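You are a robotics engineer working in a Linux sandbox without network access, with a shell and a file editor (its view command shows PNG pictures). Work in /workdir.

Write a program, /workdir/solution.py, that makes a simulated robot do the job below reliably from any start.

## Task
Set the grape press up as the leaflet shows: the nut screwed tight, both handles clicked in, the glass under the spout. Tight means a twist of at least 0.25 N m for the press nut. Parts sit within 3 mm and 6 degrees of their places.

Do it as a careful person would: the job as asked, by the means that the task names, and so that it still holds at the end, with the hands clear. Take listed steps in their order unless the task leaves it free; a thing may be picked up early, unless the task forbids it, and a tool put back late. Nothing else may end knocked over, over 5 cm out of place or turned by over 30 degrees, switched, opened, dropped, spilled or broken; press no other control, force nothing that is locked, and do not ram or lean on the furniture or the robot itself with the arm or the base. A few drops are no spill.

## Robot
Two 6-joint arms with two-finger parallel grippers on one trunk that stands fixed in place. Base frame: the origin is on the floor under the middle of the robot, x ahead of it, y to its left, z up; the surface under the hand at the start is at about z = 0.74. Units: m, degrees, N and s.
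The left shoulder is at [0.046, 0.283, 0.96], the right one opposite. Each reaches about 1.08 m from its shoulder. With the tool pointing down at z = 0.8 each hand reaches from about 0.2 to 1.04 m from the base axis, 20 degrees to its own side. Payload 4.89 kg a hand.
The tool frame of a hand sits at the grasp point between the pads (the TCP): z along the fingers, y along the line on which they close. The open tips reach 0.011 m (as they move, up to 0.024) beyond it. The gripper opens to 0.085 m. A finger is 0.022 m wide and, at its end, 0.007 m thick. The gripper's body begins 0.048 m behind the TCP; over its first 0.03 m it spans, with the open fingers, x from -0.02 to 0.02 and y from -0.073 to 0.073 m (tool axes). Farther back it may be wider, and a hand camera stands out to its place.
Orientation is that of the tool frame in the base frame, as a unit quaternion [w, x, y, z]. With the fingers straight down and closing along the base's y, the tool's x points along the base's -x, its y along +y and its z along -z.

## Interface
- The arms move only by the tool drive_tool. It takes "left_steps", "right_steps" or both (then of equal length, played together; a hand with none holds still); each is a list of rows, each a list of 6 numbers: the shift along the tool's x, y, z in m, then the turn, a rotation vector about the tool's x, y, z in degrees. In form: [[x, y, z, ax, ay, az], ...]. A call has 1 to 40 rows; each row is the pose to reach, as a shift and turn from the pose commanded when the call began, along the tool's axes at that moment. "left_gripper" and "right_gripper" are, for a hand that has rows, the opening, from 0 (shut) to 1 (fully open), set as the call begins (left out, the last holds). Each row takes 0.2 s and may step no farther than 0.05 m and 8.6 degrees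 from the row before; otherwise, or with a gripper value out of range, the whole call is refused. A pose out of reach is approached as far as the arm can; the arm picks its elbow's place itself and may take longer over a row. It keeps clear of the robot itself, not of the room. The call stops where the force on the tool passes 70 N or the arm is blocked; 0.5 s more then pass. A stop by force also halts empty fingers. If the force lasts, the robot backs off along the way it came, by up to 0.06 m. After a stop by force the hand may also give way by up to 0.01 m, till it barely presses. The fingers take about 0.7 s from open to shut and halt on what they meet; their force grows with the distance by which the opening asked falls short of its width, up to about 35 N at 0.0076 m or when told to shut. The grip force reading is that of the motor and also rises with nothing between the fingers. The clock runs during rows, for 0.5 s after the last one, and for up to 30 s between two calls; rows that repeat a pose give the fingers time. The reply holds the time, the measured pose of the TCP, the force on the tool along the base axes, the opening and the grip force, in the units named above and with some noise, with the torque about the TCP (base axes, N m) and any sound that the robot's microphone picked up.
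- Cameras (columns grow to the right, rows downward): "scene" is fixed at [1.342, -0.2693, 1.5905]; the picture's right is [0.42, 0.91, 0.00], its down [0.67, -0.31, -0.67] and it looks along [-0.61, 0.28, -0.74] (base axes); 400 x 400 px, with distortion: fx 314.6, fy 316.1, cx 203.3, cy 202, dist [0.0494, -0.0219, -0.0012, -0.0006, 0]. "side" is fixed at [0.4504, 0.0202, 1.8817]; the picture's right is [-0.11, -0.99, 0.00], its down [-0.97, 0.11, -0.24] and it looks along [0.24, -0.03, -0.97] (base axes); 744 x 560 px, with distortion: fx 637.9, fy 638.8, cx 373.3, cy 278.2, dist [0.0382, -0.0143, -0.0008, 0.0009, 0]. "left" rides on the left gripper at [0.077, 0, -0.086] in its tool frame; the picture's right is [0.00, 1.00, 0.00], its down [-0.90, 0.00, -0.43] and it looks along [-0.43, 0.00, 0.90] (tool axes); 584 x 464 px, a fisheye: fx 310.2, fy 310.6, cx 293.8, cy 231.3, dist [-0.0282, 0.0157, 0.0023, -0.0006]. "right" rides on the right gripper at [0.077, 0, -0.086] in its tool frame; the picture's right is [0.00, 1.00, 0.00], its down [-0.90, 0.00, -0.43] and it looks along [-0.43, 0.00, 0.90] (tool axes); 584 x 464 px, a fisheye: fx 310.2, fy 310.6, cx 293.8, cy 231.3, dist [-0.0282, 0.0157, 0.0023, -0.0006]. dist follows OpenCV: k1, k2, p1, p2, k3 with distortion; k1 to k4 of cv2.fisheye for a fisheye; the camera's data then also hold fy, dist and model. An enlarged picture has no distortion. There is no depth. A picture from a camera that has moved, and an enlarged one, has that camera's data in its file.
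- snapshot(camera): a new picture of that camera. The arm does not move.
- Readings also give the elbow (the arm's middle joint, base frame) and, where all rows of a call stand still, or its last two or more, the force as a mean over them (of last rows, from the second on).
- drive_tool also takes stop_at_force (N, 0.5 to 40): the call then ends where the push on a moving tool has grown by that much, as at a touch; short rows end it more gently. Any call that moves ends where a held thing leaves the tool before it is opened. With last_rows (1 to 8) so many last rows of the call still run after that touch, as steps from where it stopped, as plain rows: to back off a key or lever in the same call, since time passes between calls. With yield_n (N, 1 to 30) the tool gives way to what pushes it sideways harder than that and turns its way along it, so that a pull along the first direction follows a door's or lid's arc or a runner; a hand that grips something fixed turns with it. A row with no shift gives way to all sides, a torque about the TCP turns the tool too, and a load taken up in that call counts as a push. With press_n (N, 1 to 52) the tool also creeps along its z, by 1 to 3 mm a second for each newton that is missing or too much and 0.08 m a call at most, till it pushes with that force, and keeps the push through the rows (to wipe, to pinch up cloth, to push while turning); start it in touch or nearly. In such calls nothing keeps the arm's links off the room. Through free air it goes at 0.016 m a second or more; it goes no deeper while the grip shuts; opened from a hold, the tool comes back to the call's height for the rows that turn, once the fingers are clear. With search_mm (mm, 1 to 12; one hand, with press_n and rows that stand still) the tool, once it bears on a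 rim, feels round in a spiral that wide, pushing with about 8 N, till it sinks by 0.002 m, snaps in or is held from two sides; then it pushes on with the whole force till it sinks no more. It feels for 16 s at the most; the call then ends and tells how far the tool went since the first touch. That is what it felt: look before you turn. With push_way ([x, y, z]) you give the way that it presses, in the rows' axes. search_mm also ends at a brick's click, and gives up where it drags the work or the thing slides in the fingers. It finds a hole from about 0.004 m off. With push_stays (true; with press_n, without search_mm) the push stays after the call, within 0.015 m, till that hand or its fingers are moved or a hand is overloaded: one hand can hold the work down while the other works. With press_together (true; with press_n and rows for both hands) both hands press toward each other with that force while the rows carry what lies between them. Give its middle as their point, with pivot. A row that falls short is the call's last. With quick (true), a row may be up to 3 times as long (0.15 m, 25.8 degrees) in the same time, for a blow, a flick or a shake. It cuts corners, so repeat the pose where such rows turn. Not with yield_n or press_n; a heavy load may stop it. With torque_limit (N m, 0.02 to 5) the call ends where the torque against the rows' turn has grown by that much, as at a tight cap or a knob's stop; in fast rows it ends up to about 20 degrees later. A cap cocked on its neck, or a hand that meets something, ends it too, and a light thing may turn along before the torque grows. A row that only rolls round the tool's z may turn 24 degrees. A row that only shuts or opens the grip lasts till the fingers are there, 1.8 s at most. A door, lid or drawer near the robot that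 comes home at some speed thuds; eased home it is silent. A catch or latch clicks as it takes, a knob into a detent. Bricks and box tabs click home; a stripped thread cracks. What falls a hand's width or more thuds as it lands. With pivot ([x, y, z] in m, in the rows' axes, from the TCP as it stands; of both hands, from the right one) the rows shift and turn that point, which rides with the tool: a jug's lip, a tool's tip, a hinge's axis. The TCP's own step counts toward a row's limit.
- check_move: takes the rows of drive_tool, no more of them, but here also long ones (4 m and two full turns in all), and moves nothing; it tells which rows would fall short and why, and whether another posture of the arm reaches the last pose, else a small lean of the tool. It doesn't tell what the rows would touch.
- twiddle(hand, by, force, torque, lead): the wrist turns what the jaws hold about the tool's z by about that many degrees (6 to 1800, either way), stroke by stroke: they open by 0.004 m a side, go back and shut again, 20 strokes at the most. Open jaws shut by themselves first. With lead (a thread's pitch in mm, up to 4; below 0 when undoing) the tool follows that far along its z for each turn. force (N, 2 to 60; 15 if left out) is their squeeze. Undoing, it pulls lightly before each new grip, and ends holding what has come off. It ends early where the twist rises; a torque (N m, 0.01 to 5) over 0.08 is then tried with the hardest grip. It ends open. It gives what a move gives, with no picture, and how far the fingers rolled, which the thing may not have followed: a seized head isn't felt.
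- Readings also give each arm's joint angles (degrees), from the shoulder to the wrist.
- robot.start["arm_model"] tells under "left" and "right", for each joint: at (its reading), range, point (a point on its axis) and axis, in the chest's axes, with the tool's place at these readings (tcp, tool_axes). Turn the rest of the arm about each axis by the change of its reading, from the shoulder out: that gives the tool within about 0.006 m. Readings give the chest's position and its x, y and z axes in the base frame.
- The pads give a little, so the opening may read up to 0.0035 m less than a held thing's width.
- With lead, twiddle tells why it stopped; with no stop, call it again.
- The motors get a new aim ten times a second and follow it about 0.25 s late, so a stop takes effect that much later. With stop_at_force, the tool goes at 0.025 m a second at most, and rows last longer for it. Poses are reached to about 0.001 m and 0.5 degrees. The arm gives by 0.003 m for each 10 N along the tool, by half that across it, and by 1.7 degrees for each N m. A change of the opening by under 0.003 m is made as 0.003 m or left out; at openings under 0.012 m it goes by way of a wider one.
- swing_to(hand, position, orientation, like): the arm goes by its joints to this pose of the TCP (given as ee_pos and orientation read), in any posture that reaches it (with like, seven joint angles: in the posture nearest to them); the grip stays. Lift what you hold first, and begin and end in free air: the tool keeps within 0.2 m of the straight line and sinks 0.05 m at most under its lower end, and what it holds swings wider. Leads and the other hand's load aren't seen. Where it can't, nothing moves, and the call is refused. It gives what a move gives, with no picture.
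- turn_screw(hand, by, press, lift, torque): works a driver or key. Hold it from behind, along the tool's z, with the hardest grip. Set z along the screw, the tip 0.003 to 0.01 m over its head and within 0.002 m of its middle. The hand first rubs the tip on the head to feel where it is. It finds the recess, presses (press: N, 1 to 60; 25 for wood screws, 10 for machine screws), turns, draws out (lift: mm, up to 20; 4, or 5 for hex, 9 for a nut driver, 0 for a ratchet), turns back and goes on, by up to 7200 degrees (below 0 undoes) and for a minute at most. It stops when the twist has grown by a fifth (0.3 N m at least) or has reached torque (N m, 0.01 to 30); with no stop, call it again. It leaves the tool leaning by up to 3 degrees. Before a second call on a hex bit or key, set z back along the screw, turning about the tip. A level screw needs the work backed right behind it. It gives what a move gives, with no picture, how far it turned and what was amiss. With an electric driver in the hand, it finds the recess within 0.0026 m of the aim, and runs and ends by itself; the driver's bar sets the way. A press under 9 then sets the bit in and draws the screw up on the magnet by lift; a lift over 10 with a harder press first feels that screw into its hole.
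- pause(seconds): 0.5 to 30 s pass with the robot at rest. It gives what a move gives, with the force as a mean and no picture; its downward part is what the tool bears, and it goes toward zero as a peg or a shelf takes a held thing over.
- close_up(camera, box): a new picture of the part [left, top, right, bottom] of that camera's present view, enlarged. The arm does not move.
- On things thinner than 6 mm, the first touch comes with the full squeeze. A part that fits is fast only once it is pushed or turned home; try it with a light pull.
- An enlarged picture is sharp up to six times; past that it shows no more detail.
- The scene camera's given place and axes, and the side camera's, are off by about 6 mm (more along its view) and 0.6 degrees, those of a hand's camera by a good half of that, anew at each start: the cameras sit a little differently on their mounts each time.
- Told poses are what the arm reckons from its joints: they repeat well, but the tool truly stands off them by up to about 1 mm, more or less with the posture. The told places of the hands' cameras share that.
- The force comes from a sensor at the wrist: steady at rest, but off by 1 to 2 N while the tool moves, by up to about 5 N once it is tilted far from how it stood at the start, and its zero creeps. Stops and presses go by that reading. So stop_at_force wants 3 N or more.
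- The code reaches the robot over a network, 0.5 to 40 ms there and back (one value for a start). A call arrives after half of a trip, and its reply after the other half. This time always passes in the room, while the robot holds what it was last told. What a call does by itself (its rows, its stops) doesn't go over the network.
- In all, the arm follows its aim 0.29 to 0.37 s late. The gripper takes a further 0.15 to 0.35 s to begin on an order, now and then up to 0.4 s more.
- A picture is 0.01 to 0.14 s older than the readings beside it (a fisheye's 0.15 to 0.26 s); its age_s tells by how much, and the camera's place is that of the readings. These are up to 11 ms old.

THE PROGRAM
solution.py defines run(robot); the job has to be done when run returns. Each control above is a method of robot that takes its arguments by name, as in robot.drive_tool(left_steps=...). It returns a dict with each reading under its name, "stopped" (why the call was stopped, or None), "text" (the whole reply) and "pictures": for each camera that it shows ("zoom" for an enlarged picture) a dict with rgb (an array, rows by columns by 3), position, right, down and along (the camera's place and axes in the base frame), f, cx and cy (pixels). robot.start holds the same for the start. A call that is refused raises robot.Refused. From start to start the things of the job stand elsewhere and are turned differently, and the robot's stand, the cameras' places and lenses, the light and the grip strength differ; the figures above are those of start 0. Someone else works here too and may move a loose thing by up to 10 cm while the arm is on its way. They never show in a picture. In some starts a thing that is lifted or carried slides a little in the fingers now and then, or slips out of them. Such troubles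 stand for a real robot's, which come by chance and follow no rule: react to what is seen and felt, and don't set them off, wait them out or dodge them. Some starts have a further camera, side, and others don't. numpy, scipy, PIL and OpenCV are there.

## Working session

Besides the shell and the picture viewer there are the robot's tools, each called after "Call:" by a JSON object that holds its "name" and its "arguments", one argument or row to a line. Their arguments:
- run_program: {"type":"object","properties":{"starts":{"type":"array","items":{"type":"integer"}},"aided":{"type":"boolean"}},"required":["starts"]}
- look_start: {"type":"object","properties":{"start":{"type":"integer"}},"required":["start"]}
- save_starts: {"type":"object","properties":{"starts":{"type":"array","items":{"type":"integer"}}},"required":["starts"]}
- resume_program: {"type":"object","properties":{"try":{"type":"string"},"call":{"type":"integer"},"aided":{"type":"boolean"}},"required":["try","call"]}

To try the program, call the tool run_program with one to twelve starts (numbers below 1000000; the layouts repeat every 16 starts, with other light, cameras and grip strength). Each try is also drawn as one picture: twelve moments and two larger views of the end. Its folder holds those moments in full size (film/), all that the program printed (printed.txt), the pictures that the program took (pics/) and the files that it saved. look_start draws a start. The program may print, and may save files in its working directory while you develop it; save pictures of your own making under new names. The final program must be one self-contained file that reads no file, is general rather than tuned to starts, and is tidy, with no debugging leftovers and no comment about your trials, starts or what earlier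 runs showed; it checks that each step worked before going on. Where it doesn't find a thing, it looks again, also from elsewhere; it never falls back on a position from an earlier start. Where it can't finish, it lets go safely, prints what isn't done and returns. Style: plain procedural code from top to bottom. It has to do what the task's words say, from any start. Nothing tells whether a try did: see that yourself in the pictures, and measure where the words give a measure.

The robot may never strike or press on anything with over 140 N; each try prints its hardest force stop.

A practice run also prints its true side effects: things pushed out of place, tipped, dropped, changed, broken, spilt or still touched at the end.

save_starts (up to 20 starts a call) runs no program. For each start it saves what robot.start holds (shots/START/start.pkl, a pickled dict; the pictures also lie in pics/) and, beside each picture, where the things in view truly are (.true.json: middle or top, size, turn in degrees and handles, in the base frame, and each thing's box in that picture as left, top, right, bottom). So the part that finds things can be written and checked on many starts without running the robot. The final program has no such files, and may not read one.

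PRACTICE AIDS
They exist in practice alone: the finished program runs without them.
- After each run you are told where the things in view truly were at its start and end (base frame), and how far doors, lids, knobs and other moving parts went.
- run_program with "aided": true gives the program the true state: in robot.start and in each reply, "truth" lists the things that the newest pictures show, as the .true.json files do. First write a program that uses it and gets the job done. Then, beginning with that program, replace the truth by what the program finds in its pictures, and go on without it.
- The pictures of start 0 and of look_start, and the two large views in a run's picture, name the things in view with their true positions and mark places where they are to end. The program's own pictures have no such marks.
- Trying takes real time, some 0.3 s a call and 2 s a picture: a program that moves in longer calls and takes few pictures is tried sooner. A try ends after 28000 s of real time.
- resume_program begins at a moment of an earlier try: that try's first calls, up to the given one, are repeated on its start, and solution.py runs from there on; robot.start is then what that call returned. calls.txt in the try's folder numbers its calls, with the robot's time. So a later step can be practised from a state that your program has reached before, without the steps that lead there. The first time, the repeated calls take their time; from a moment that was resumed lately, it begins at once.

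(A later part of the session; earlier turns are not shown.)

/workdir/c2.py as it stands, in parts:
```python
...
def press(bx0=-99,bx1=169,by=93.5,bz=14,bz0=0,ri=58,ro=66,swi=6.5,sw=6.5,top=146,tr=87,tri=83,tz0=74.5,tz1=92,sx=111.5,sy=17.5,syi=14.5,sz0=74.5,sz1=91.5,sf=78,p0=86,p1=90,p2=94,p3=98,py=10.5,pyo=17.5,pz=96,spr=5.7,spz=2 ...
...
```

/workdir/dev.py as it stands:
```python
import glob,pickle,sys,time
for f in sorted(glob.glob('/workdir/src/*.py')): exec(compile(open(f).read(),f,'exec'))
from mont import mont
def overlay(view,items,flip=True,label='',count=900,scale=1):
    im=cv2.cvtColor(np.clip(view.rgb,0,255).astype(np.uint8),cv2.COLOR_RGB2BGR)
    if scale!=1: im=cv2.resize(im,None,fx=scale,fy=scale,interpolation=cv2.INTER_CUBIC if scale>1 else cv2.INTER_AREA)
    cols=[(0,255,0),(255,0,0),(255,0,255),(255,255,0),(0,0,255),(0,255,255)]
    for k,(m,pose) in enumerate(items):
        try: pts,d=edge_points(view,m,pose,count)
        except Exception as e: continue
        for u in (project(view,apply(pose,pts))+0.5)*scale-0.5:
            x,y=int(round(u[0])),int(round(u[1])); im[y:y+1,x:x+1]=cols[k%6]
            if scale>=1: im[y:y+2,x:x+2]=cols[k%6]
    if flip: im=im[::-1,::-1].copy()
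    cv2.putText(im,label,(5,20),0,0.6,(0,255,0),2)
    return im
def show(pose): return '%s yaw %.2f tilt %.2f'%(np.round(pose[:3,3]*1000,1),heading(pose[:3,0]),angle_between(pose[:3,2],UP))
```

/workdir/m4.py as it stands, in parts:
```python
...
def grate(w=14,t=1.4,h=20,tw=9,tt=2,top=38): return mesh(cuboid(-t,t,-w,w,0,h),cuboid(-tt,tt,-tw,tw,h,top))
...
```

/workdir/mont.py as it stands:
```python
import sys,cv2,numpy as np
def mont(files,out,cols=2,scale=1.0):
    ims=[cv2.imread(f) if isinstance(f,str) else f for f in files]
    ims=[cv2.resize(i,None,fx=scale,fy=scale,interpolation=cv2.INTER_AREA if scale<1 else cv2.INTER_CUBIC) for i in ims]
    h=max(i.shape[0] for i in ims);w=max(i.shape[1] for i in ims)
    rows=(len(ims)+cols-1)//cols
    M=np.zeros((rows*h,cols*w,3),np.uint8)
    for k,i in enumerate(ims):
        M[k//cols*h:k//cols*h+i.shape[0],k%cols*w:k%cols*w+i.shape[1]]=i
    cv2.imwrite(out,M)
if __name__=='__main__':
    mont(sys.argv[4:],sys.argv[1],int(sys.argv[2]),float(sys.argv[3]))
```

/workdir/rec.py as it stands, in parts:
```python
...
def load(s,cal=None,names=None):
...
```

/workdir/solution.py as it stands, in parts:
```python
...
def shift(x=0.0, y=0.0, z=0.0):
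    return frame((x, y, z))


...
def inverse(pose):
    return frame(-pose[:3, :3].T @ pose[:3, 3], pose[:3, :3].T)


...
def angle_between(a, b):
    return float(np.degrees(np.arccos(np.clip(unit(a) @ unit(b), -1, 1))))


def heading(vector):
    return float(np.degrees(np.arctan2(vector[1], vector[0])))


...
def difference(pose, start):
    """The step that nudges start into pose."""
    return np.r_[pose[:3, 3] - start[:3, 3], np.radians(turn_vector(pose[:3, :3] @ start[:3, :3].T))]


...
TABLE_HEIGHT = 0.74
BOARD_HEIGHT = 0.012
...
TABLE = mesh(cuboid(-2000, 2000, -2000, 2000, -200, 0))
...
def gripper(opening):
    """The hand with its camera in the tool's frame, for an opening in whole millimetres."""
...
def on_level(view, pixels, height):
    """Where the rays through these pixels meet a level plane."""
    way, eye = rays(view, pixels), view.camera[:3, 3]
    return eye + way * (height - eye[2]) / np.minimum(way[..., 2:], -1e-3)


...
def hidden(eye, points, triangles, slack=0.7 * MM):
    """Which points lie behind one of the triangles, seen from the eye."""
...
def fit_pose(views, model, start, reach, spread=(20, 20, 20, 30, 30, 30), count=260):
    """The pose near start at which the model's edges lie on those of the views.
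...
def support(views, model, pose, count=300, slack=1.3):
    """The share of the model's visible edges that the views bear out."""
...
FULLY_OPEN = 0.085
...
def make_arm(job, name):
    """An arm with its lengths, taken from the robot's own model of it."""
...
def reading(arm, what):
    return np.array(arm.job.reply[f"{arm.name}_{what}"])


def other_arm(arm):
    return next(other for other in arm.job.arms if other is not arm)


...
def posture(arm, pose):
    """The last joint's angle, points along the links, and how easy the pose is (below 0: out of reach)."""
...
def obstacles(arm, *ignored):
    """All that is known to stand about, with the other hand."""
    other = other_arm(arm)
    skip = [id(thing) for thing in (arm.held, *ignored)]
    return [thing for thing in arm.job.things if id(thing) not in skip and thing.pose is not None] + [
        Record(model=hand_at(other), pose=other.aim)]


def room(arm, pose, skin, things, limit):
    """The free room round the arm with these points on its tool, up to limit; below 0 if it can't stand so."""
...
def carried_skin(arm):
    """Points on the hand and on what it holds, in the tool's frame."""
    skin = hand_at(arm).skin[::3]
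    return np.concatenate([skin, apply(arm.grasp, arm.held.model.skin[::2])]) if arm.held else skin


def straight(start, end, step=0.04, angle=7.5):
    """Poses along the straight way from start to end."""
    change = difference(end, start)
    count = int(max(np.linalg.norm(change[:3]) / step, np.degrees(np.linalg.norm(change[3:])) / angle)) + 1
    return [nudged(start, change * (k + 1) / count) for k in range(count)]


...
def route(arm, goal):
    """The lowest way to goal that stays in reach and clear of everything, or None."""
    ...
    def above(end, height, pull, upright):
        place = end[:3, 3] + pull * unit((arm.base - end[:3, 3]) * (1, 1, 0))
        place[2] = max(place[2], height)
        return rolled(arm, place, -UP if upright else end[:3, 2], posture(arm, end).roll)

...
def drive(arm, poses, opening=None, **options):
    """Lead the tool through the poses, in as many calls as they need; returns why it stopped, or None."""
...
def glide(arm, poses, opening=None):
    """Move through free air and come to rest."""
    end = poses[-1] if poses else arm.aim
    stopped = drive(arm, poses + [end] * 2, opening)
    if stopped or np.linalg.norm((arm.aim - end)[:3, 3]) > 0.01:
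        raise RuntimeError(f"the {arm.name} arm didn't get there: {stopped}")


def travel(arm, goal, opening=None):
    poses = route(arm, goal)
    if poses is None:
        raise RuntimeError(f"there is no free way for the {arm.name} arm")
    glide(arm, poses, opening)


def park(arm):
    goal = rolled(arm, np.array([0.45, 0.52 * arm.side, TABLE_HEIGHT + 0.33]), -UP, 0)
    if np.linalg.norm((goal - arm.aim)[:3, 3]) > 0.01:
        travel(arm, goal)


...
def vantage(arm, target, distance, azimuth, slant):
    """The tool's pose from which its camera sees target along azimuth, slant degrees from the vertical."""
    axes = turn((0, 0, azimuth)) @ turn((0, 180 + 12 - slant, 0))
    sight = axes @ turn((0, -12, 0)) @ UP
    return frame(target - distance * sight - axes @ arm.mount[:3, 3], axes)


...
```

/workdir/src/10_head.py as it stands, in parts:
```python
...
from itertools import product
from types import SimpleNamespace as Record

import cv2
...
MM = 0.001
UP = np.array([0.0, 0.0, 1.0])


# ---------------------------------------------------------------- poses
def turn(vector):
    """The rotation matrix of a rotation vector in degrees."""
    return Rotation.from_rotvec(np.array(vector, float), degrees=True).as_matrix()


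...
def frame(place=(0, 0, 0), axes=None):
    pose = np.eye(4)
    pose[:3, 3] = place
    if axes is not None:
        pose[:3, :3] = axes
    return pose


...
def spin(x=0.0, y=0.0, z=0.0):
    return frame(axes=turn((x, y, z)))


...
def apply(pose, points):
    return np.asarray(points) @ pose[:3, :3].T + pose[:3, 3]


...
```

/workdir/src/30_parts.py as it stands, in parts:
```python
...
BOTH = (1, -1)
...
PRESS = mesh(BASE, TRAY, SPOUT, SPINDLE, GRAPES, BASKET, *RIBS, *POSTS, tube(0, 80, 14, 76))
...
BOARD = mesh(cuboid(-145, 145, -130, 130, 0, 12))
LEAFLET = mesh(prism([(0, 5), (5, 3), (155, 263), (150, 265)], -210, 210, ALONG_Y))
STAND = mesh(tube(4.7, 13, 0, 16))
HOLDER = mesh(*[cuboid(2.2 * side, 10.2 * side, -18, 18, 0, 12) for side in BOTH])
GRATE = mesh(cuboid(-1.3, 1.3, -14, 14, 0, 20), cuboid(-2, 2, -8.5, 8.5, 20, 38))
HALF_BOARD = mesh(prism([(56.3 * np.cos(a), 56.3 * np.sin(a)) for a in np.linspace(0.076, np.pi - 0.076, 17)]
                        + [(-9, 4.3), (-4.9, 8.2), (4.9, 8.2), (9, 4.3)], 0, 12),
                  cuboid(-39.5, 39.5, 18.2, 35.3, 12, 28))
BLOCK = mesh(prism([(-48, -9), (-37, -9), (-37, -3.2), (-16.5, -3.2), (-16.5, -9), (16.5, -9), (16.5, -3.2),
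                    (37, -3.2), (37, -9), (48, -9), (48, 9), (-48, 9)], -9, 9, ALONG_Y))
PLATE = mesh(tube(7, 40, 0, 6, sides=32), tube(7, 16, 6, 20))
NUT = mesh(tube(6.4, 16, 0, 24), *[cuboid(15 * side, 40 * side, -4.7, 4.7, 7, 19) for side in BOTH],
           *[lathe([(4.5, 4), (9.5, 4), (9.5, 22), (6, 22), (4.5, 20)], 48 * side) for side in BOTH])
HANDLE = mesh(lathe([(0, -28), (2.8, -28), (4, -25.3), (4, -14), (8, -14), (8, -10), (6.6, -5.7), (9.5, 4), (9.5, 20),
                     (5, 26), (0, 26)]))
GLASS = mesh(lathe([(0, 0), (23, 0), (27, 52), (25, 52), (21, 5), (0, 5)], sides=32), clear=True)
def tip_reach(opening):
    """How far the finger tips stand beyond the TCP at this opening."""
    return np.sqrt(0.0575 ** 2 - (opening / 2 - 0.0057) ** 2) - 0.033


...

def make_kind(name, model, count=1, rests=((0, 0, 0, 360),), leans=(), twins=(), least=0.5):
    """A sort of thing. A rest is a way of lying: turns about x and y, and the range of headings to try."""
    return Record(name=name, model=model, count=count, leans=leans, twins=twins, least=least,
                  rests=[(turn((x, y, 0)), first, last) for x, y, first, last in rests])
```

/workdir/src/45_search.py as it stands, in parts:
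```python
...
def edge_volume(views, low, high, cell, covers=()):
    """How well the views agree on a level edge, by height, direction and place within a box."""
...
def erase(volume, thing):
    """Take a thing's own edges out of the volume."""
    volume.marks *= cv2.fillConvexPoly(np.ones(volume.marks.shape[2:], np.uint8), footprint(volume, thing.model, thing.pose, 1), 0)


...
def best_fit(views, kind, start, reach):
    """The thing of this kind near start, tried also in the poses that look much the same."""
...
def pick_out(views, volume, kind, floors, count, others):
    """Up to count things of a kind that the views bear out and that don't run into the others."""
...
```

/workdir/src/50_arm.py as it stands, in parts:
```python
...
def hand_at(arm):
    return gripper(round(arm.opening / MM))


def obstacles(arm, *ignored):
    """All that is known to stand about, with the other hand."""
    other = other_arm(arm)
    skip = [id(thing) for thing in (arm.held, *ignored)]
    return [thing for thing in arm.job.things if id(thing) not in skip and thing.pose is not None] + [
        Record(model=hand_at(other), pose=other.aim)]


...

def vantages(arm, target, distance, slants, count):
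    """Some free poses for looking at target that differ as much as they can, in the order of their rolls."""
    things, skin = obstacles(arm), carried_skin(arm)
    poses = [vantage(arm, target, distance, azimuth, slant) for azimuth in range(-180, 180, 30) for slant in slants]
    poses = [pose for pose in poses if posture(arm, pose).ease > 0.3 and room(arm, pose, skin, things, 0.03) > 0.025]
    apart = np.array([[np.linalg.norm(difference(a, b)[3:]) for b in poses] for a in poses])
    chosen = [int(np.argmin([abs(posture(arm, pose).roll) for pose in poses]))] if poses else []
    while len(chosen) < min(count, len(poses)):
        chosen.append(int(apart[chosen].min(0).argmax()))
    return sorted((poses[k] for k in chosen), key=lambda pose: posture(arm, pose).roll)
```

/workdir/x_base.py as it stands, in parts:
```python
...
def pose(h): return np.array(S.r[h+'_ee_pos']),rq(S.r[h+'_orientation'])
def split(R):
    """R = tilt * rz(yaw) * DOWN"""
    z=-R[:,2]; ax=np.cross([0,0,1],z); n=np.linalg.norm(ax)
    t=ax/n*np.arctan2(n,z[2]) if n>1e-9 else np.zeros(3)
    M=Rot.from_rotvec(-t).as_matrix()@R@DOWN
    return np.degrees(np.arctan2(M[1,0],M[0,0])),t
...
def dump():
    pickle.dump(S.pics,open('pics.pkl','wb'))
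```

View /workdir/v/a.png

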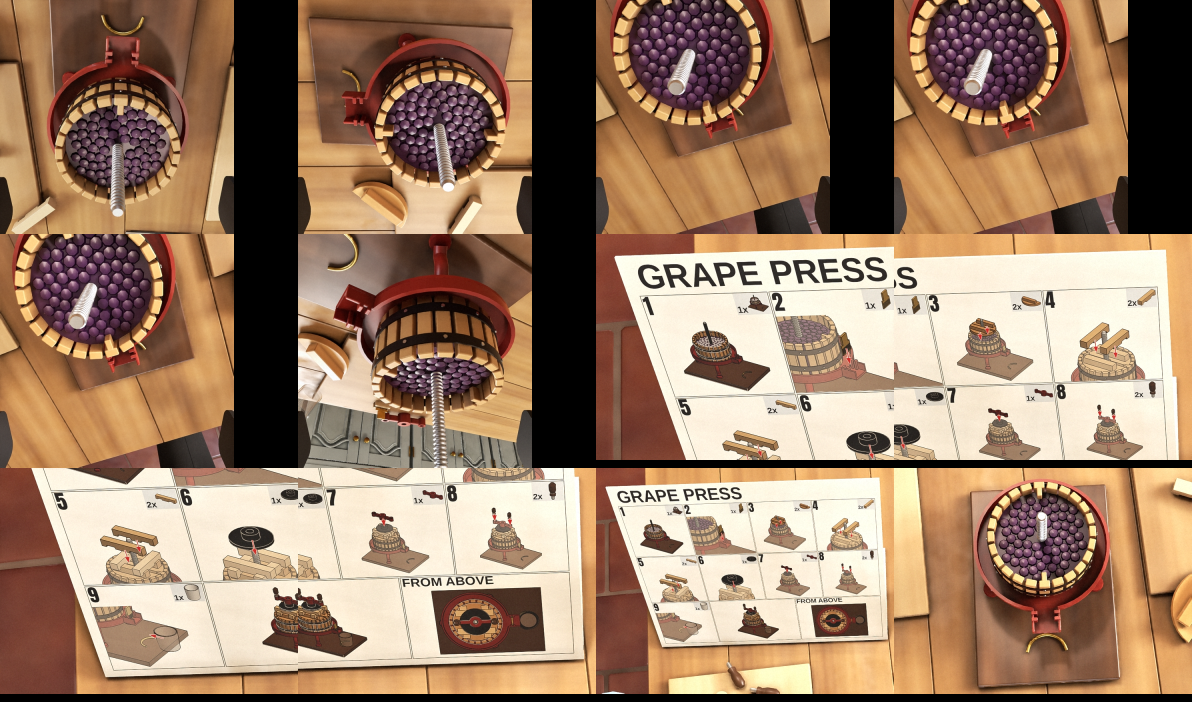

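```bash
cd /workdir && cp -r src src_ctx2 && python - <<'E'
import re
p='src/10_head.py';s=open(p).read()
s=s.replace("from types import SimpleNamespace as Record\n","")
s=s.replace('''UP = np.array([0.0, 0.0, 1.0])

''','''X, Y, UP = np.eye(3)


class Record:
    """A bundle of named values."""

    def __init__(self, **values):
        vars(self).update(values)


def changed(record, **values):
    return Record(**{**vars(record), **values})

''')
open(p,'w').write(s)
p='src/30_parts.py';s=open(p).read()
s=s[:s.index('def make_kind')].rstrip()+'\n'
open(p,'w').write(s)
p='src/50_arm.py';s=open(p).read()
s=s.replace('''    skip = [id(thing) for thing in (arm.held, *ignored)]
    return [thing for thing in arm.job.things if id(thing) not in skip and thing.pose is not None] + [
        Record(model=hand_at(other), pose=other.aim)]''','''    known = [thing for thing in arm.job.things if thing.pose is not None and thing not in (arm.held, *ignored)]
    return known + [Record(model=hand_at(other), pose=other.aim)]''')
s=s[:s.index('def vantages')].rstrip()+'\n'
open(p,'w').write(s)
E
cat > src/35_kinds.py <<'E'
# ---------------------------------------------------------------- kinds of things

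def make_grips(point, closing, approach, width, bites, pitches, slides=(0,), cost=0):
    """Ways to hold a part round a point (mm). The fingers' foremost corners go a bite beyond that point,
    are pitched about the closing direction, and may slide along the part."""
    grips = []
    along = np.cross(closing, approach)
    for bite, pitch, slide, side in product(bites, pitches, slides, BOTH):
        way, slope = turn(closing * pitch) @ approach, np.radians(max(abs(pitch), 0.01))
        chord = (min(bite / np.tan(slope), 22 / np.cos(slope) - bite * np.tan(slope)) - bite * np.tan(slope)) / 2
        tips = (point + (slide + np.sign(pitch) * (chord - 11 * np.cos(slope))) * along
                + (bite - 11 * np.sin(slope)) * approach)
        axes = np.array([np.cross(side * closing, way), side * closing, way]).T
        grips.append(Record(pose=frame(tips * MM - way * tip_reach(width * MM), axes), width=width * MM,
                            cost=cost + abs(pitch) / 25 + abs(slide) / 16 + (max(bites) - bite) / 8))
    return grips


def make_kind(name, model, count=1, rests=((0, 0, 0, 360),), leans=(), twins=(), least=0.5, ways=1, grips=()):
    """A sort of thing. A rest is a way of lying: turns about x and y, and the range of headings to try.
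    Twins are turns after which it looks much the same; in so many ways about its z it is the same."""
    return Record(name=name, model=model, count=count, leans=leans, twins=twins, least=least, grips=grips,
                  rests=[(turn((x, y, 0)), first, last) for x, y, first, last in rests],
                  alike=[spin(z=360 * k / ways) for k in range(ways)])


ANY_HEADING = ((0, 0, 0, 1),)
HALF_CIRCLE = ((0, 0, 0, 180),)
PRESS_KIND = make_kind("press", PRESS, least=0.4)
LEAFLET_KIND = make_kind("leaflet", LEAFLET, 1, ((0, 0, -30, 30),), least=0.3)
BOARD_KIND = make_kind("parts board", BOARD, 2, HALF_CIRCLE, least=0.3)
STAND_KIND = make_kind("stand", STAND, 2, ANY_HEADING)
HOLDER_KIND = make_kind("grate's holder", HOLDER, 1, HALF_CIRCLE)
GRATE_KIND = make_kind("grate", GRATE, 1, ((0, 90, 0, 360),), (10,), ways=2,
                       grips=make_grips((0, 0, 31), Y, -UP, 17, (7,), (0, 10, 20, 30)))
HALF_KIND = make_kind("half round board", HALF_BOARD, 2, leans=(10, 20),
                      grips=make_grips((0, 26.75, 22), Y, -UP, 17, (4, 7), (0, 15, -15, 25, -25, 35, -35),
                                       (0, 10, -10, 20, -20)))
BLOCK_KIND = make_kind("notched block", BLOCK, 4, HALF_CIRCLE, (10,), [spin(x=90 * k) for k in (1, 2, 3)], ways=2,
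                       grips=make_grips((0, 0, 4), Y, -UP, 18, (4, 9), (0, 15, 25, 35, 45), (0, -10, -20, -30)))
PLATE_KIND = make_kind("thrust plate", PLATE, 1, ANY_HEADING, (9, 17), ways=18,
                       grips=make_grips((0, 0, 14), Y, -UP, 32, (5,), (0, 15, 30)))
NUT_KIND = make_kind("nut", NUT, 1, HALF_CIRCLE, (12, 25), ways=2,
                     grips=make_grips((0, 0, 14), Y, -UP, 32, (8,), (0, 12, 24)))
HANDLE_KIND = make_kind("handle", HANDLE, 2, ((0, 90, 0, 360),), (18,), [spin(x=180)], ways=24,
                        grips=make_grips((0, 0, 12), Y, -X, 19, (6.5,), (-30, -45, -60), cost=-1)
                        + make_grips((0, 0, 12), Y, -UP, 19, (8,), (0, 20)))
GLASS_KIND = make_kind("glass", GLASS, 1, ANY_HEADING, (12, 25), least=0.45, ways=18,
                       grips=make_grips((0, 0, 44), Y, -UP, 53, (14,), (0, 15, 30, 45)))
PART_KINDS = (HALF_KIND, PLATE_KIND, NUT_KIND, BLOCK_KIND, HANDLE_KIND, GLASS_KIND, GRATE_KIND)
E
cat > t1.py <<'E'
from dev import *
np.set_printoptions(suppress=True,precision=1)
for k in PART_KINDS:
    print(k.name,len(k.grips))
    for g in k.grips[:14:2]:
        tip=tip_reach(g.width)
        c=apply(g.pose,[[0.011,0,tip],[-0.011,0,tip]])*1000
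        print('  way',g.pose[:3,2].round(2).tolist(),'corners',c[0],c[1],'cost %.1f'%g.cost)
E
python t1.py
```

```text
half round board 140
  way [0.0, 0.0, -1.0] corners [-11.   26.8  18. ] [11.  26.8 18. ] cost 0.4
  way [0.0, 0.0, -1.0] corners [-21.   26.8  18. ] [ 1.  26.8 18. ] cost 1.0
  way [0.0, 0.0, -1.0] corners [-1.  26.8 18. ] [21.  26.8 18. ] cost 1.0
  way [0.0, 0.0, -1.0] corners [-31.   26.8  18. ] [-9.  26.8 18. ] cost 1.6
  way [0.0, 0.0, -1.0] corners [ 9.  26.8 18. ] [31.  26.8 18. ] cost 1.6
  way [-0.26, 0.0, -0.97] corners [-6.9 26.8 23.7] [14.3 26.8 18. ] cost 1.0
  way [-0.26, 0.0, -0.97] corners [-16.9  26.8  23.7] [ 4.3 26.8 18. ] cost 1.6
thrust plate 6
  way [0.0, 0.0, -1.0] corners [-11.   0.   9.] [11.  0.  9.] cost 0.0
  way [-0.26, 0.0, -0.97] corners [-8.7  0.  14.7] [12.6  0.   9. ] cost 0.6
  way [-0.5, 0.0, -0.87] corners [-2.9  0.  20. ] [16.2  0.   9. ] cost 1.2
nut 6
  way [0.0, 0.0, -1.0] corners [-11.   0.   6.] [11.  0.  6.] cost 0.0
  way [-0.21, 0.0, -0.98] corners [-9.5  0.  10.6] [12.  0.  6.] cost 0.5
  way [-0.41, 0.0, -0.91] corners [-7.2  0.  14.9] [12.9  0.   6. ] cost 1.0
notched block 80
  way [0.0, 0.0, -1.0] corners [-11.   0.   0.] [11.  0.  0.] cost 0.6
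  way [0.0, 0.0, -1.0] corners [-1.  0.  0.] [21.  0.  0.] cost 1.2
  way [0.0, 0.0, -1.0] corners [9. 0. 0.] [31.  0.  0.] cost 1.9
  way [0.0, 0.0, -1.0] corners [19.  0.  0.] [41.  0.  0.] cost 2.5
  way [-0.26, 0.0, -0.97] corners [-6.9  0.   5.7] [14.3  0.  -0. ] cost 1.2
  way [-0.26, 0.0, -0.97] corners [3.1 0.  5.7] [24.3  0.  -0. ] cost 1.9
  way [-0.26, 0.0, -0.97] corners [13.1  0.   5.7] [34.3  0.  -0. ] cost 2.5
handle 10
  way [-0.87, 0.0, -0.5] corners [-6.5  0.  27.3] [4.5 0.  8.2] cost 0.2
  way [-0.71, 0.0, -0.71] corners [-6.5  0.  27.6] [ 9.1  0.  12. ] cost 0.8
  way [-0.5, 0.0, -0.87] corners [-6.5  0.  26.8] [12.6  0.  15.8] cost 1.4
  way [0.0, 0.0, -1.0] corners [-11.   0.   4.] [11.  0.  4.] cost 0.0
  way [-0.34, 0.0, -0.94] corners [-8.8  0.  11.5] [11.9  0.   4. ] cost 0.8
glass 8
  way [0.0, 0.0, -1.0] corners [-11.   0.  30.] [11.  0. 30.] cost 0.0
  way [-0.26, 0.0, -0.97] corners [-7.6  0.  35.7] [13.6  0.  30. ] cost 0.6
  way [-0.5, 0.0, -0.87] corners [-4.6  0.  41. ] [14.4  0.  30. ] cost 1.2
  way [-0.71, 0.0, -0.71] corners [ 0.   0.  45.6] [15.6  0.  30. ] cost 1.8
grate 8
  way [0.0, 0.0, -1.0] corners [-11.   0.  24.] [11.  0. 24.] cost 0.0
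  way [-0.17, 0.0, -0.98] corners [-9.9  0.  27.8] [11.7  0.  24. ] cost 0.4
  way [-0.34, 0.0, -0.94] corners [-8.3  0.  31.5] [12.3  0.  24. ] cost 0.8
  way [-0.5, 0.0, -0.87] corners [-4.  0. 35.] [15.  0. 24.] cost 1.2
```

```bash
cd /workdir && sed -i 's/slide + np.sign(pitch) \* (chord - 11 \* np.cos(slope))/slide + np.sign(pitch) * (11 * np.cos(slope) - chord)/' src/35_kinds.py && python t1.py | grep -A5 handle
cat > src/60_find.py <<'E'
# ---------------------------------------------------------------- finding things

def centre_of(thing):
    return apply(thing.pose, thing.model.middle)


def covers_of(job, thing):
    """The triangles of all that may hide some of this thing."""
    near = [other for other in job.things if other is not thing and other.pose is not None
            and other.model not in (TABLE, BOARD)
            and np.linalg.norm(centre_of(other) - centre_of(thing)) < other.model.radius + thing.model.radius + 0.12]
    return np.concatenate([np.zeros((0, 3, 3))] + [apply(other.pose, other.model.triangles) for other in near])


def screened(job, views, thing):
    covers = covers_of(job, thing)
    return [changed(view, screens=np.concatenate([view.screens, covers])) for view in views]


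def vantages(arm, thing, distance, slants, count):
    """Free poses with a good sight of the thing that differ as much as they can, the nearest first."""
    things, skin, covers = obstacles(arm), carried_skin(arm), covers_of(arm.job, thing)
    marks = apply(thing.pose, thing.model.skin[::len(thing.model.skin) // 40])
    poses = [vantage(arm, centre_of(thing), distance, azimuth, slant) for azimuth in range(-180, 180, 30) for slant in slants]
    poses = [pose for pose in poses if posture(arm, pose).ease > 0.3 and room(arm, pose, skin, things, 0.03) > 0.025]
    if not poses:
        return []
    sight = np.array([1 - hidden((pose @ arm.mount)[:3, 3], marks, covers).mean() for pose in poses])
    rolls = np.array([posture(arm, pose).roll for pose in poses])
    apart = np.array([[angle_between((a @ arm.mount)[:3, 2], (b @ arm.mount)[:3, 2]) for b in poses] for a in poses])
    apart = np.minimum(apart, 55) - np.abs(rolls) / 30
    here = posture(arm, arm.aim).roll
    chosen = [int(np.argmax(sight - np.abs(rolls - here) / 900))]
    while len(chosen) < min(count, len(poses)):
        chosen.append(int(np.argmax(apart[chosen].min(0) * sight)))
    chosen.sort(key=lambda k: rolls[k] * np.sign(rolls[chosen].mean() - here))
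    return [poses[k] for k in chosen]


def gather(arm, poses, *focus):
    """Views from those of the poses to which there is a free way."""
    views = []
    for pose in poses:
        way = route(arm, pose)
        if way:
            glide(arm, way, None if arm.held else FULLY_OPEN)
            views.append(look(arm, *focus))
    return views


def overview(arm, targets, distance):
    """Wide views of these places from high above."""
    poses = []
    for target in targets:
        choice = [vantage(arm, np.array(target), distance, 0, slant) for slant in range(12, 50, 5)]
        poses += [pose for pose in choice if posture(arm, pose).ease > 0.2][:1]
    return gather(arm, poses)


def set_press(job, pose):
    """Note where the press is, and with it all that is mounted on it."""
    change = pose @ inverse(job.press.pose) if job.press.pose is not None else np.eye(4)
    job.press.pose = pose
    for part in job.parts:
        if part.seat:
            part.pose = change @ part.pose


def find_press(arm):
    job = arm.job
    for x, y in ((0.66, 0.03), (0.56, 0.12), (0.76, 0.12), (0.66, -0.1)):
        views = overview(arm, [(x, y * arm.side, TABLE_HEIGHT + 0.1)], 0.42)
        volume = edge_volume(views, np.array([0.3, -0.4, TABLE_HEIGHT]), np.array([1.0, 0.4, TABLE_HEIGHT + 0.15]), 0.004)
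        found = pick_out(views, volume, PRESS_KIND, [TABLE_HEIGHT], 1, [])
        if found:
            return set_press(job, found[0].pose)
    raise RuntimeError("the press isn't to be seen")


def calibrate(arm):
    """Find how the arm's camera truly sits on its mount, from views of the press."""
    job, loose = arm.job, (20, 20, 1, 0.1, 0.1, 5)
    for _ in range(4):
        find_press(arm)
        poses = vantages(arm, job.press, 0.3, (12, 32, 55), 4) + vantages(arm, job.press, 0.23, (12, 32), 3)[::-1]
        views = gather(arm, poses, centre_of(job.press), 0.125)
        pose = fit_pose(views, PRESS, job.press.pose, 0.014, loose, 500, True)
        pose = fit_pose(views, FINE_PRESS, pose, 0.002, loose, 1200, True)
        borne = [support([view], FINE_PRESS, pose) for view in views]
        print("calibration", arm.name, np.round(borne, 2))
        if len(views) > 3 and min(borne) > 0.45:
            arm.correction = inverse(views[0].tool @ arm.mount) @ views[0].camera
            return set_press(job, pose)
    raise RuntimeError(f"the {arm.name} camera can't be calibrated")


def survey(arm, turn_by=0):
    """Wide views of the arm's side of the table."""
    middle = arm.job.press.pose[1, 3]
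    places = ((0.54, 0.2), (0.69, 0.2), (0.84, 0.2), (0.84, 0.36), (0.69, 0.36), (0.54, 0.36))
    return overview(arm, [(x, middle + arm.side * y, TABLE_HEIGHT) for x, y in places], 0.39)


def search_box(views):
    """The corners of the space above the table that these views show."""
    corners = np.concatenate([on_level(view, [(0, 0), (0, 1), (1, 0), (1, 1)] * np.array(view.rgb.shape[1::-1]), TABLE_HEIGHT)
                              for view in views])
    return (np.r_[np.maximum(corners.min(0)[:2], (0.3, -0.7)), TABLE_HEIGHT],
            np.r_[np.minimum(corners.max(0)[:2], (1.1, 0.7)), TABLE_HEIGHT + 0.07])


def find_large(job, views, kind):
    """Find the leaflet or the boards anew."""
    job.things = [thing for thing in job.things if thing.kind is not kind]
    volume = edge_volume(views, *search_box(views), 0.003, [job.press])
    job.things += pick_out(views, volume, kind, [TABLE_HEIGHT], kind.count, [job.press])


def find_parts(job, views):
    """Find those parts, and their holders, whose places aren't known."""
    tall = [thing for thing in job.things if thing.kind in (PRESS_KIND, LEAFLET_KIND)]
    volume = edge_volume(views, *search_box(views), 0.002, tall)
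    small = [thing for thing in job.parts + job.fixtures if thing.pose is not None]
    for thing in small:
        erase(volume, thing)
    for kind in SEARCH_ORDER:
        missing = [thing for thing in job.parts + job.fixtures if thing.kind is kind and thing.pose is None]
        floors = [TABLE_HEIGHT + BOARD_HEIGHT] + [TABLE_HEIGHT] * bool(kind.grips)
        known = [thing for thing in job.things if thing.pose is not None and thing.model is not TABLE]
        for thing, found in zip(missing, pick_out(views, volume, kind, floors, len(missing), known) if missing else ()):
            thing.pose = found.pose
            erase(volume, thing)
            print("found", kind.name, show(thing.pose), round(found.support, 2))
            if kind is HOLDER_KIND and job.grate.pose is None:
                job.grate.pose = thing.pose


def examine(arm, thing, count=2):
    """Look at a thing closely from several sides; returns the views if it is there."""
    job = arm.job
    for distance in (0.2, 0.26, 0.33):
        poses = vantages(arm, thing, distance, (15, 30, 45), count)
        if len(poses) == count:
            break
    views = screened(job, gather(arm, poses, centre_of(thing), thing.model.radius + 0.02), thing)
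    found = best_fit(views, thing.kind, thing.pose, 0.005)
    borne = [support([view], thing.model, found.pose) for view in views]
    print("examined", thing.kind.name, show(found.pose), np.round(borne, 2))
    if not views or found.support < thing.kind.least or min(borne) < 0.7 * thing.kind.least:
        return []
    thing.pose = found.pose
    return views
E
cat >> src/35_kinds.py <<'E'
SEARCH_ORDER = (HALF_KIND, PLATE_KIND, NUT_KIND, STAND_KIND, BLOCK_KIND, HOLDER_KIND, HANDLE_KIND, GLASS_KIND, GRATE_KIND)
E
cat > src/70_hold.py <<'E'
# ---------------------------------------------------------------- taking and placing parts

SPARE = 0.012
LIFT = 0.05


def raised(pose, height):
    return shift(z=height) @ pose


def merit(arm, poses, opening, things):
    """How well the hand fits at these poses: by its least room, its ease and its roll. None if it doesn't."""
    stances = [posture(arm, pose) for pose in poses]
    ease, free = min(stance.ease for stance in stances), 0.006
    skin = gripper(round(min(opening, FULLY_OPEN) / MM)).skin
    for pose in poses if ease > 0.05 else ():
        free = room(arm, pose, skin, things, free)
        if free < 0.0008:
            return None
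    return -0.004 / free + 2 * min(ease, 0.6) - abs(stances[0].roll) / 300 if ease > 0.05 else None


def best_way(arm, pose, kind, grip, opening, offsets, things):
    """The merit and the pose of the best of the like ways in which a part at this pose can be held so."""
    ways = []
    for alike in kind.alike:
        tool = pose @ alike @ grip.pose
        if tool[2, 2] < 0.1:
            poses = [tool, tool @ shift(z=-0.02), tool @ shift(z=-0.045)] + [shift(*offset) @ tool for offset in offsets]
            ways.append((merit(arm, poses, opening, things), pose @ alike))
    return max((way for way in ways if way[0] is not None), key=lambda way: way[0], default=(None, None))


def plan_grip(arm, part, seat):
    """The best grip with which this arm can both take the part and set it in its seat, or None."""
    job, plans = arm.job, []
    things = obstacles(arm, part)
    offsets = [job.press.pose[:3, :3] @ offset for offset in seat.way]
    for grip in sorted(part.kind.grips, key=lambda grip: grip.cost):
        if plans and max(plan.merit for plan in plans) > 0.5 - grip.cost:
            break
        placing, goal = best_way(arm, job.press.pose @ seat.pose, part.kind, grip, grip.width + 0.008, offsets, things)
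        if placing is not None:
            taking, start = best_way(arm, part.pose, part.kind, grip, grip.width + SPARE, [LIFT * UP], things)
            if taking is not None:
                plans.append(Record(grip=grip, merit=(placing + taking) / 2 - grip.cost, turn=inverse(part.pose) @ start,
                                    goal=inverse(job.press.pose) @ goal))
    return max(plans, key=lambda plan: plan.merit, default=None)


def feel(arm, goal, force, step=0.002):
    """Move straight toward goal until something is touched; returns whether it was."""
    return drive(arm, straight(arm.aim, goal, step, 3) + [goal], stop_at_force=force) is not None


def let_go(arm, opening):
    """Open the fingers and draw them back."""
    arm.held = None
    drive(arm, [arm.aim] * 3, opening)
    drive(arm, straight(arm.aim, arm.aim @ shift(z=-0.045), 0.015))


def take(arm, part, plan, views):
    """Close the fingers on the part and lift it."""
    job, grip = arm.job, plan.grip
    part.pose = part.pose @ plan.turn
    travel(arm, part.pose @ grip.pose @ shift(z=-0.045), grip.width + SPARE)
    last = screened(job, [look(arm, centre_of(part), part.model.radius + 0.01)], part)
    pose = fit_pose(views + last + last, part.model, part.pose, 0.002)
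    borne = support(last, part.model, pose, slack=2.5)
    print("before taking", show(pose), round(borne, 2))
    if borne < 0.7 * part.kind.least:
        raise RuntimeError(f"the {part.kind.name} has moved")
    part.pose = pose
    goal = pose @ grip.pose
    glide(arm, straight(arm.aim, goal @ shift(z=-0.03), 0.01))
    if feel(arm, goal, 5, 0.004) and np.linalg.norm((arm.aim - goal)[:3, 3]) > 0.003:
        let_go(arm, grip.width + SPARE)
        raise RuntimeError(f"something is in the fingers' way at the {part.kind.name}")
    drive(arm, [arm.aim] * 4, 0)
    print("grip", arm.opening, reading(arm, "gripper_force"), reading(arm, "wrist_force"))
    if not -0.005 < arm.opening - grip.width < 0.003:
        let_go(arm, grip.width + SPARE)
        raise RuntimeError(f"the fingers missed the {part.kind.name}")
    arm.held, arm.grasp, part.seat = part, inverse(grip.pose), None
    glide(arm, straight(arm.aim, raised(arm.aim, LIFT), 0.01))


def check_hold(arm, view):
    """See how the held part sits in the fingers."""
    part = arm.held
    own = [changed(view, camera=arm.mount @ arm.correction, screens=hand_at(arm).screens)]
    grasp = fit_pose(own, part.model, arm.grasp, 0.003, (4, 1, 4, 1, 8, 1.5))
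    borne = support(own, part.model, grasp, slack=2.5)
    print("in hand", (difference(grasp, arm.grasp) * [1000, 1000, 1000, 57, 57, 57]).round(1), round(borne, 2))
    arm.grasp, part.pose = grasp, view.tool @ grasp


def check_press(arm, view):
    """See where the press stands, with the camera as it is now."""
    job = arm.job
    views = screened(job, [view], job.press)
    pose = fit_pose(views, FINE_PRESS, job.press.pose, 0.003, (3, 3, 0.7, 0.15, 0.15, 1.5), 1200)
    borne = support(views, FINE_PRESS, pose, slack=2)
    print("press", (difference(pose, job.press.pose) * [1000, 1000, 1000, 57, 57, 57]).round(1), round(borne, 2))
    set_press(job, pose)


def seat_tool(arm, goal, offset=(0, 0, 0)):
    """The tool's pose with the held part at goal, shifted by offset; both in the press's frame."""
    return arm.job.press.pose @ shift(*offset) @ goal @ inverse(arm.grasp)


def bring(arm, seat, goal):
    """Carry the held part to the end of the seat's way in, looking at it and the press at each stop."""
    for k, offset in enumerate(seat.way):
        if k:
            glide(arm, straight(arm.aim, seat_tool(arm, goal, offset), 0.01))
        else:
            travel(arm, seat_tool(arm, goal, offset))
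        view = look(arm, centre_of(arm.held), 0.1)
        check_hold(arm, view)
        check_press(arm, view)
    glide(arm, straight(arm.aim, seat_tool(arm, goal, seat.way[-1]), 0.01))


def height_over(arm, goal):
    return (inverse(arm.job.press.pose) @ arm.held.pose)[2, 3] - goal[2, 3]


def settle(arm, goal, slack):
    """Lower the held part into its seat; where it lands on a rim, feel for the way in."""
    for _ in range(3):
        gap = height_over(arm, goal)
        feel(arm, raised(arm.aim, -gap - slack), 4, 0.001)
        print("touch", round(height_over(arm, goal) * 1000, 1), reading(arm, "wrist_force"), arm.job.reply["stopped"])
        if height_over(arm, goal) < slack:
            return
        down = (-UP @ arm.aim[:3, :3]).tolist()
        drive(arm, [arm.aim] * 2, press_n=8, search_mm=3, push_way=down)
        print("search", round(height_over(arm, goal) * 1000, 1), arm.job.reply["text"])
        if height_over(arm, goal) < slack:
            return
    raise RuntimeError(f"the {arm.held.kind.name} doesn't go in")
E
cat > src/80_steps.py <<'E'
# ---------------------------------------------------------------- the steps

def make_seat(kind, place, yaw, way, fit, slack=3):
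    """Where a part belongs and the offsets by which it gets there, in the press's frame (mm)."""
    return Record(kind=kind, pose=frame(np.array(place) * MM, turn((0, 0, yaw))), way=np.array(way) * MM, fit=fit,
                  slack=slack * MM)


def lay(arm, seat, goal):
    settle(arm, goal, seat.slack)


def mounted(job, kind):
    return [inverse(job.press.pose) @ part.pose for part in job.parts if part.kind is kind and part.seat]


def mount(job, part, arm, seat):
    park(other_arm(arm))
    views = examine(arm, part)
    if not views:
        raise RuntimeError(f"the {part.kind.name} isn't where it was")
    plan = plan_grip(arm, part, seat)
    if plan is None:
        raise RuntimeError(f"there is no way to hold the {part.kind.name}")
    print("plan", round(plan.merit, 2), round(plan.grip.cost, 2), plan.grip.pose[:3].round(3).tolist())
    take(arm, part, plan, views)
    bring(arm, seat, plan.goal)
    seat.fit(arm, seat, plan.goal)
    let_go(arm, plan.grip.width + 0.008)
    part.seat = seat
    examine(arm, part)
    print("MOUNTED", part.kind.name, show(inverse(job.press.pose) @ part.pose))


def make_job(robot):
    job = Record(robot=robot, reply=robot.start, press=Record(kind=PRESS_KIND, model=PRESS, pose=None))
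    job.parts = [Record(kind=kind, model=kind.model, pose=None, seat=None) for kind in PART_KINDS for _ in range(kind.count)]
    job.fixtures = [Record(kind=kind, model=kind.model, pose=None) for kind in (STAND_KIND, STAND_KIND, HOLDER_KIND)]
    job.things = [Record(kind=None, model=TABLE, pose=shift(z=TABLE_HEIGHT)), job.press, *job.parts, *job.fixtures]
    job.grate = job.parts[-1]
    job.arms = [make_arm(job, name) for name in ("left", "right")]
    return job


def get_bearings(job):
    for arm in job.arms:
        park(arm)
    find_press(job.arms[0])
    surveys = []
    for arm in job.arms:
        surveys.append(survey(arm))
        park(arm)
    find_large(job, surveys[0] + surveys[1], LEAFLET_KIND)
    for arm, views in zip(job.arms, surveys):
        calibrate(arm)
        park(arm)
        for view in views:
            view.camera = view.camera @ arm.correction
    for kind in (LEAFLET_KIND, BOARD_KIND):
        find_large(job, surveys[0] + surveys[1], kind)
    find_parts(job, surveys[0] + surveys[1])
E
cat > x_dev.py <<'E'
import pickle, base64, zlib, time, traceback
np.set_printoptions(suppress=True, linewidth=200)
def show(pose): return '%s yaw %.1f tilt %.1f' % (np.round(pose[:3, 3] * 1000, 1), heading(pose[:3, 0]), angle_between(pose[:3, 2], UP))
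ALL_KINDS = {k.name: k for k in (PRESS_KIND, LEAFLET_KIND, BOARD_KIND) + SEARCH_ORDER}
DEV = Record(calls=0, pics=[], states={}, truth={})

class Proxy:
    def __init__(self, robot):
        self.real = robot; self.start = robot.start; self.Refused = robot.Refused
    def __getattr__(self, name):
        def call(**k):
            r = getattr(self.real, name)(**k); DEV.calls += 1
            if name == 'close_up':
                for t in r.get('truth') or (): DEV.truth[t['name'], round(t['centre'][0], 2), round(t['centre'][1], 2)] = t
                DEV.last_truth = r.get('truth')
            elif r.get('stopped') or 'sound' in r['text']:
                print('   [%d %s: %s | %s]' % (DEV.calls, name, r.get('stopped'), [l for l in r['text'].split('\n') if not l.startswith(('left_', 'right_', 'chest', 'time', 'truth'))]))
            return r
        return call

plain_look = look
def look(arm, *a):
    v = plain_look(arm, *a); job = arm.job
    DEV.pics.append(dict(call=DEV.calls, jpg=cv2.imencode('.png', v.rgb)[1], camera=v.camera, f=v.f, centre=v.centre, tool=v.tool, hand=arm.name, mount=arm.mount,
                         opening=arm.opening, truth=DEV.last_truth, held=arm.held.kind.name if arm.held else None, grasp=arm.grasp,
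                         things=[(t.kind.name, t.pose) for t in job.things if t.kind and t.pose is not None]))
    print('   (pic %d call %d t=%.0f)' % (len(DEV.pics) - 1, DEV.calls, job.reply['time']))
    return v

def freeze(job, label):
    idx = {t: i for i, t in enumerate(job.parts)}
    seat = lambda s: s and {**vars(s), 'kind': s.kind.name, 'fit': s.fit.__name__}
    st = dict(calls=DEV.calls, press=job.press.pose, parts=[{**vars(p), 'kind': None, 'model': None, 'seat': seat(p.seat)} for p in job.parts], fixtures=[t.pose for t in job.fixtures],
              large=[(t.kind.name, t.pose) for t in job.things if t.kind in (LEAFLET_KIND, BOARD_KIND)],
              arms=[{**vars(a), 'job': None, 'held': idx.get(a.held)} for a in job.arms],
              more={k: v for k, v in vars(job).items() if isinstance(v, (int, float, str, np.ndarray))})
    DEV.states[label] = st; print('== STATE', label, 'call', DEV.calls, 't', job.reply['time'])
    pickle.dump(DEV.states, open('states.pkl', 'wb'))

def thaw(robot, st):
    global make_arm
    keep = make_arm; make_arm = lambda job, name: Record(name=name)
    job = make_job(robot); make_arm = keep
    DEV.calls = st['calls']; job.press.pose = st['press']; vars(job).update(st['more'])
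    for p, d in zip(job.parts, st['parts']):
        s = d['seat']; vars(p).update({**d, 'kind': p.kind, 'model': p.model, 'seat': s and Record(**{**s, 'kind': ALL_KINDS[s['kind']], 'fit': globals()[s['fit']]})})
    for t, pose in zip(job.fixtures, st['fixtures']): t.pose = pose
    job.things += [Record(kind=ALL_KINDS[n], model=ALL_KINDS[n].model, pose=p) for n, p in st['large']]
    for a, d in zip(job.arms, st['arms']):
        vars(a).update({**d, 'job': job, 'held': None if d['held'] is None else job.parts[d['held']]})
    return job

def run(robot):
    robot = Proxy(robot)
    try:
        job = thaw(robot, pickle.loads(zlib.decompress(base64.b64decode(STATE)))) if STATE else make_job(robot)
        script(job)
    except Exception:
        print(traceback.format_exc())
    finally:
        pickle.dump(DEV.pics, open('pics.pkl', 'wb'))
E
cat > build.py <<'E'
"""build.py [tail files] [run_dir:label]"""
import sys,glob,pickle,zlib,base64
s=''.join(open(f).read().rstrip('\n')+'\n\n\n' for f in sorted(glob.glob('/workdir/src/*.py')))
state=None
for f in sys.argv[1:]:
    if ':' in f:
        d,l=f.split(':');st=pickle.load(open(f'/workdir/runs/{d}/states.pkl','rb'))[l];print('resume at call',st['calls'])
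        state=base64.b64encode(zlib.compress(pickle.dumps(st))).decode()
    else: s+=open(f).read().rstrip('\n')+'\n\n\n'
if len(sys.argv)>1: s+='STATE = %r\n'%state
open('/workdir/solution.py','w').write(s.rstrip('\n')+'\n')
E
cat > x_s1.py <<'E'
def script(job):
    get_bearings(job)
    freeze(job, 'bearings')
E
python build.py x_dev.py x_s1.py && python -c "import solution"
```

```text
handle 10
  way [-0.87, 0.0, -0.5] corners [-6.5  0.  15.8] [ 4.5  0.  -3.3] cost 0.2
  way [-0.71, 0.0, -0.71] corners [-6.5  0.  12. ] [ 9.1  0.  -3.6] cost 0.8
  way [-0.5, 0.0, -0.87] corners [-6.5  0.   8.2] [12.6  0.  -2.8] cost 1.4
  way [0.0, 0.0, -1.0] corners [-11.   0.   4.] [11.  0.  4.] cost 0.0
  way [-0.34, 0.0, -0.94] corners [-11.9   0.   11.5] [8.8 0.  4. ] cost 0.8
```

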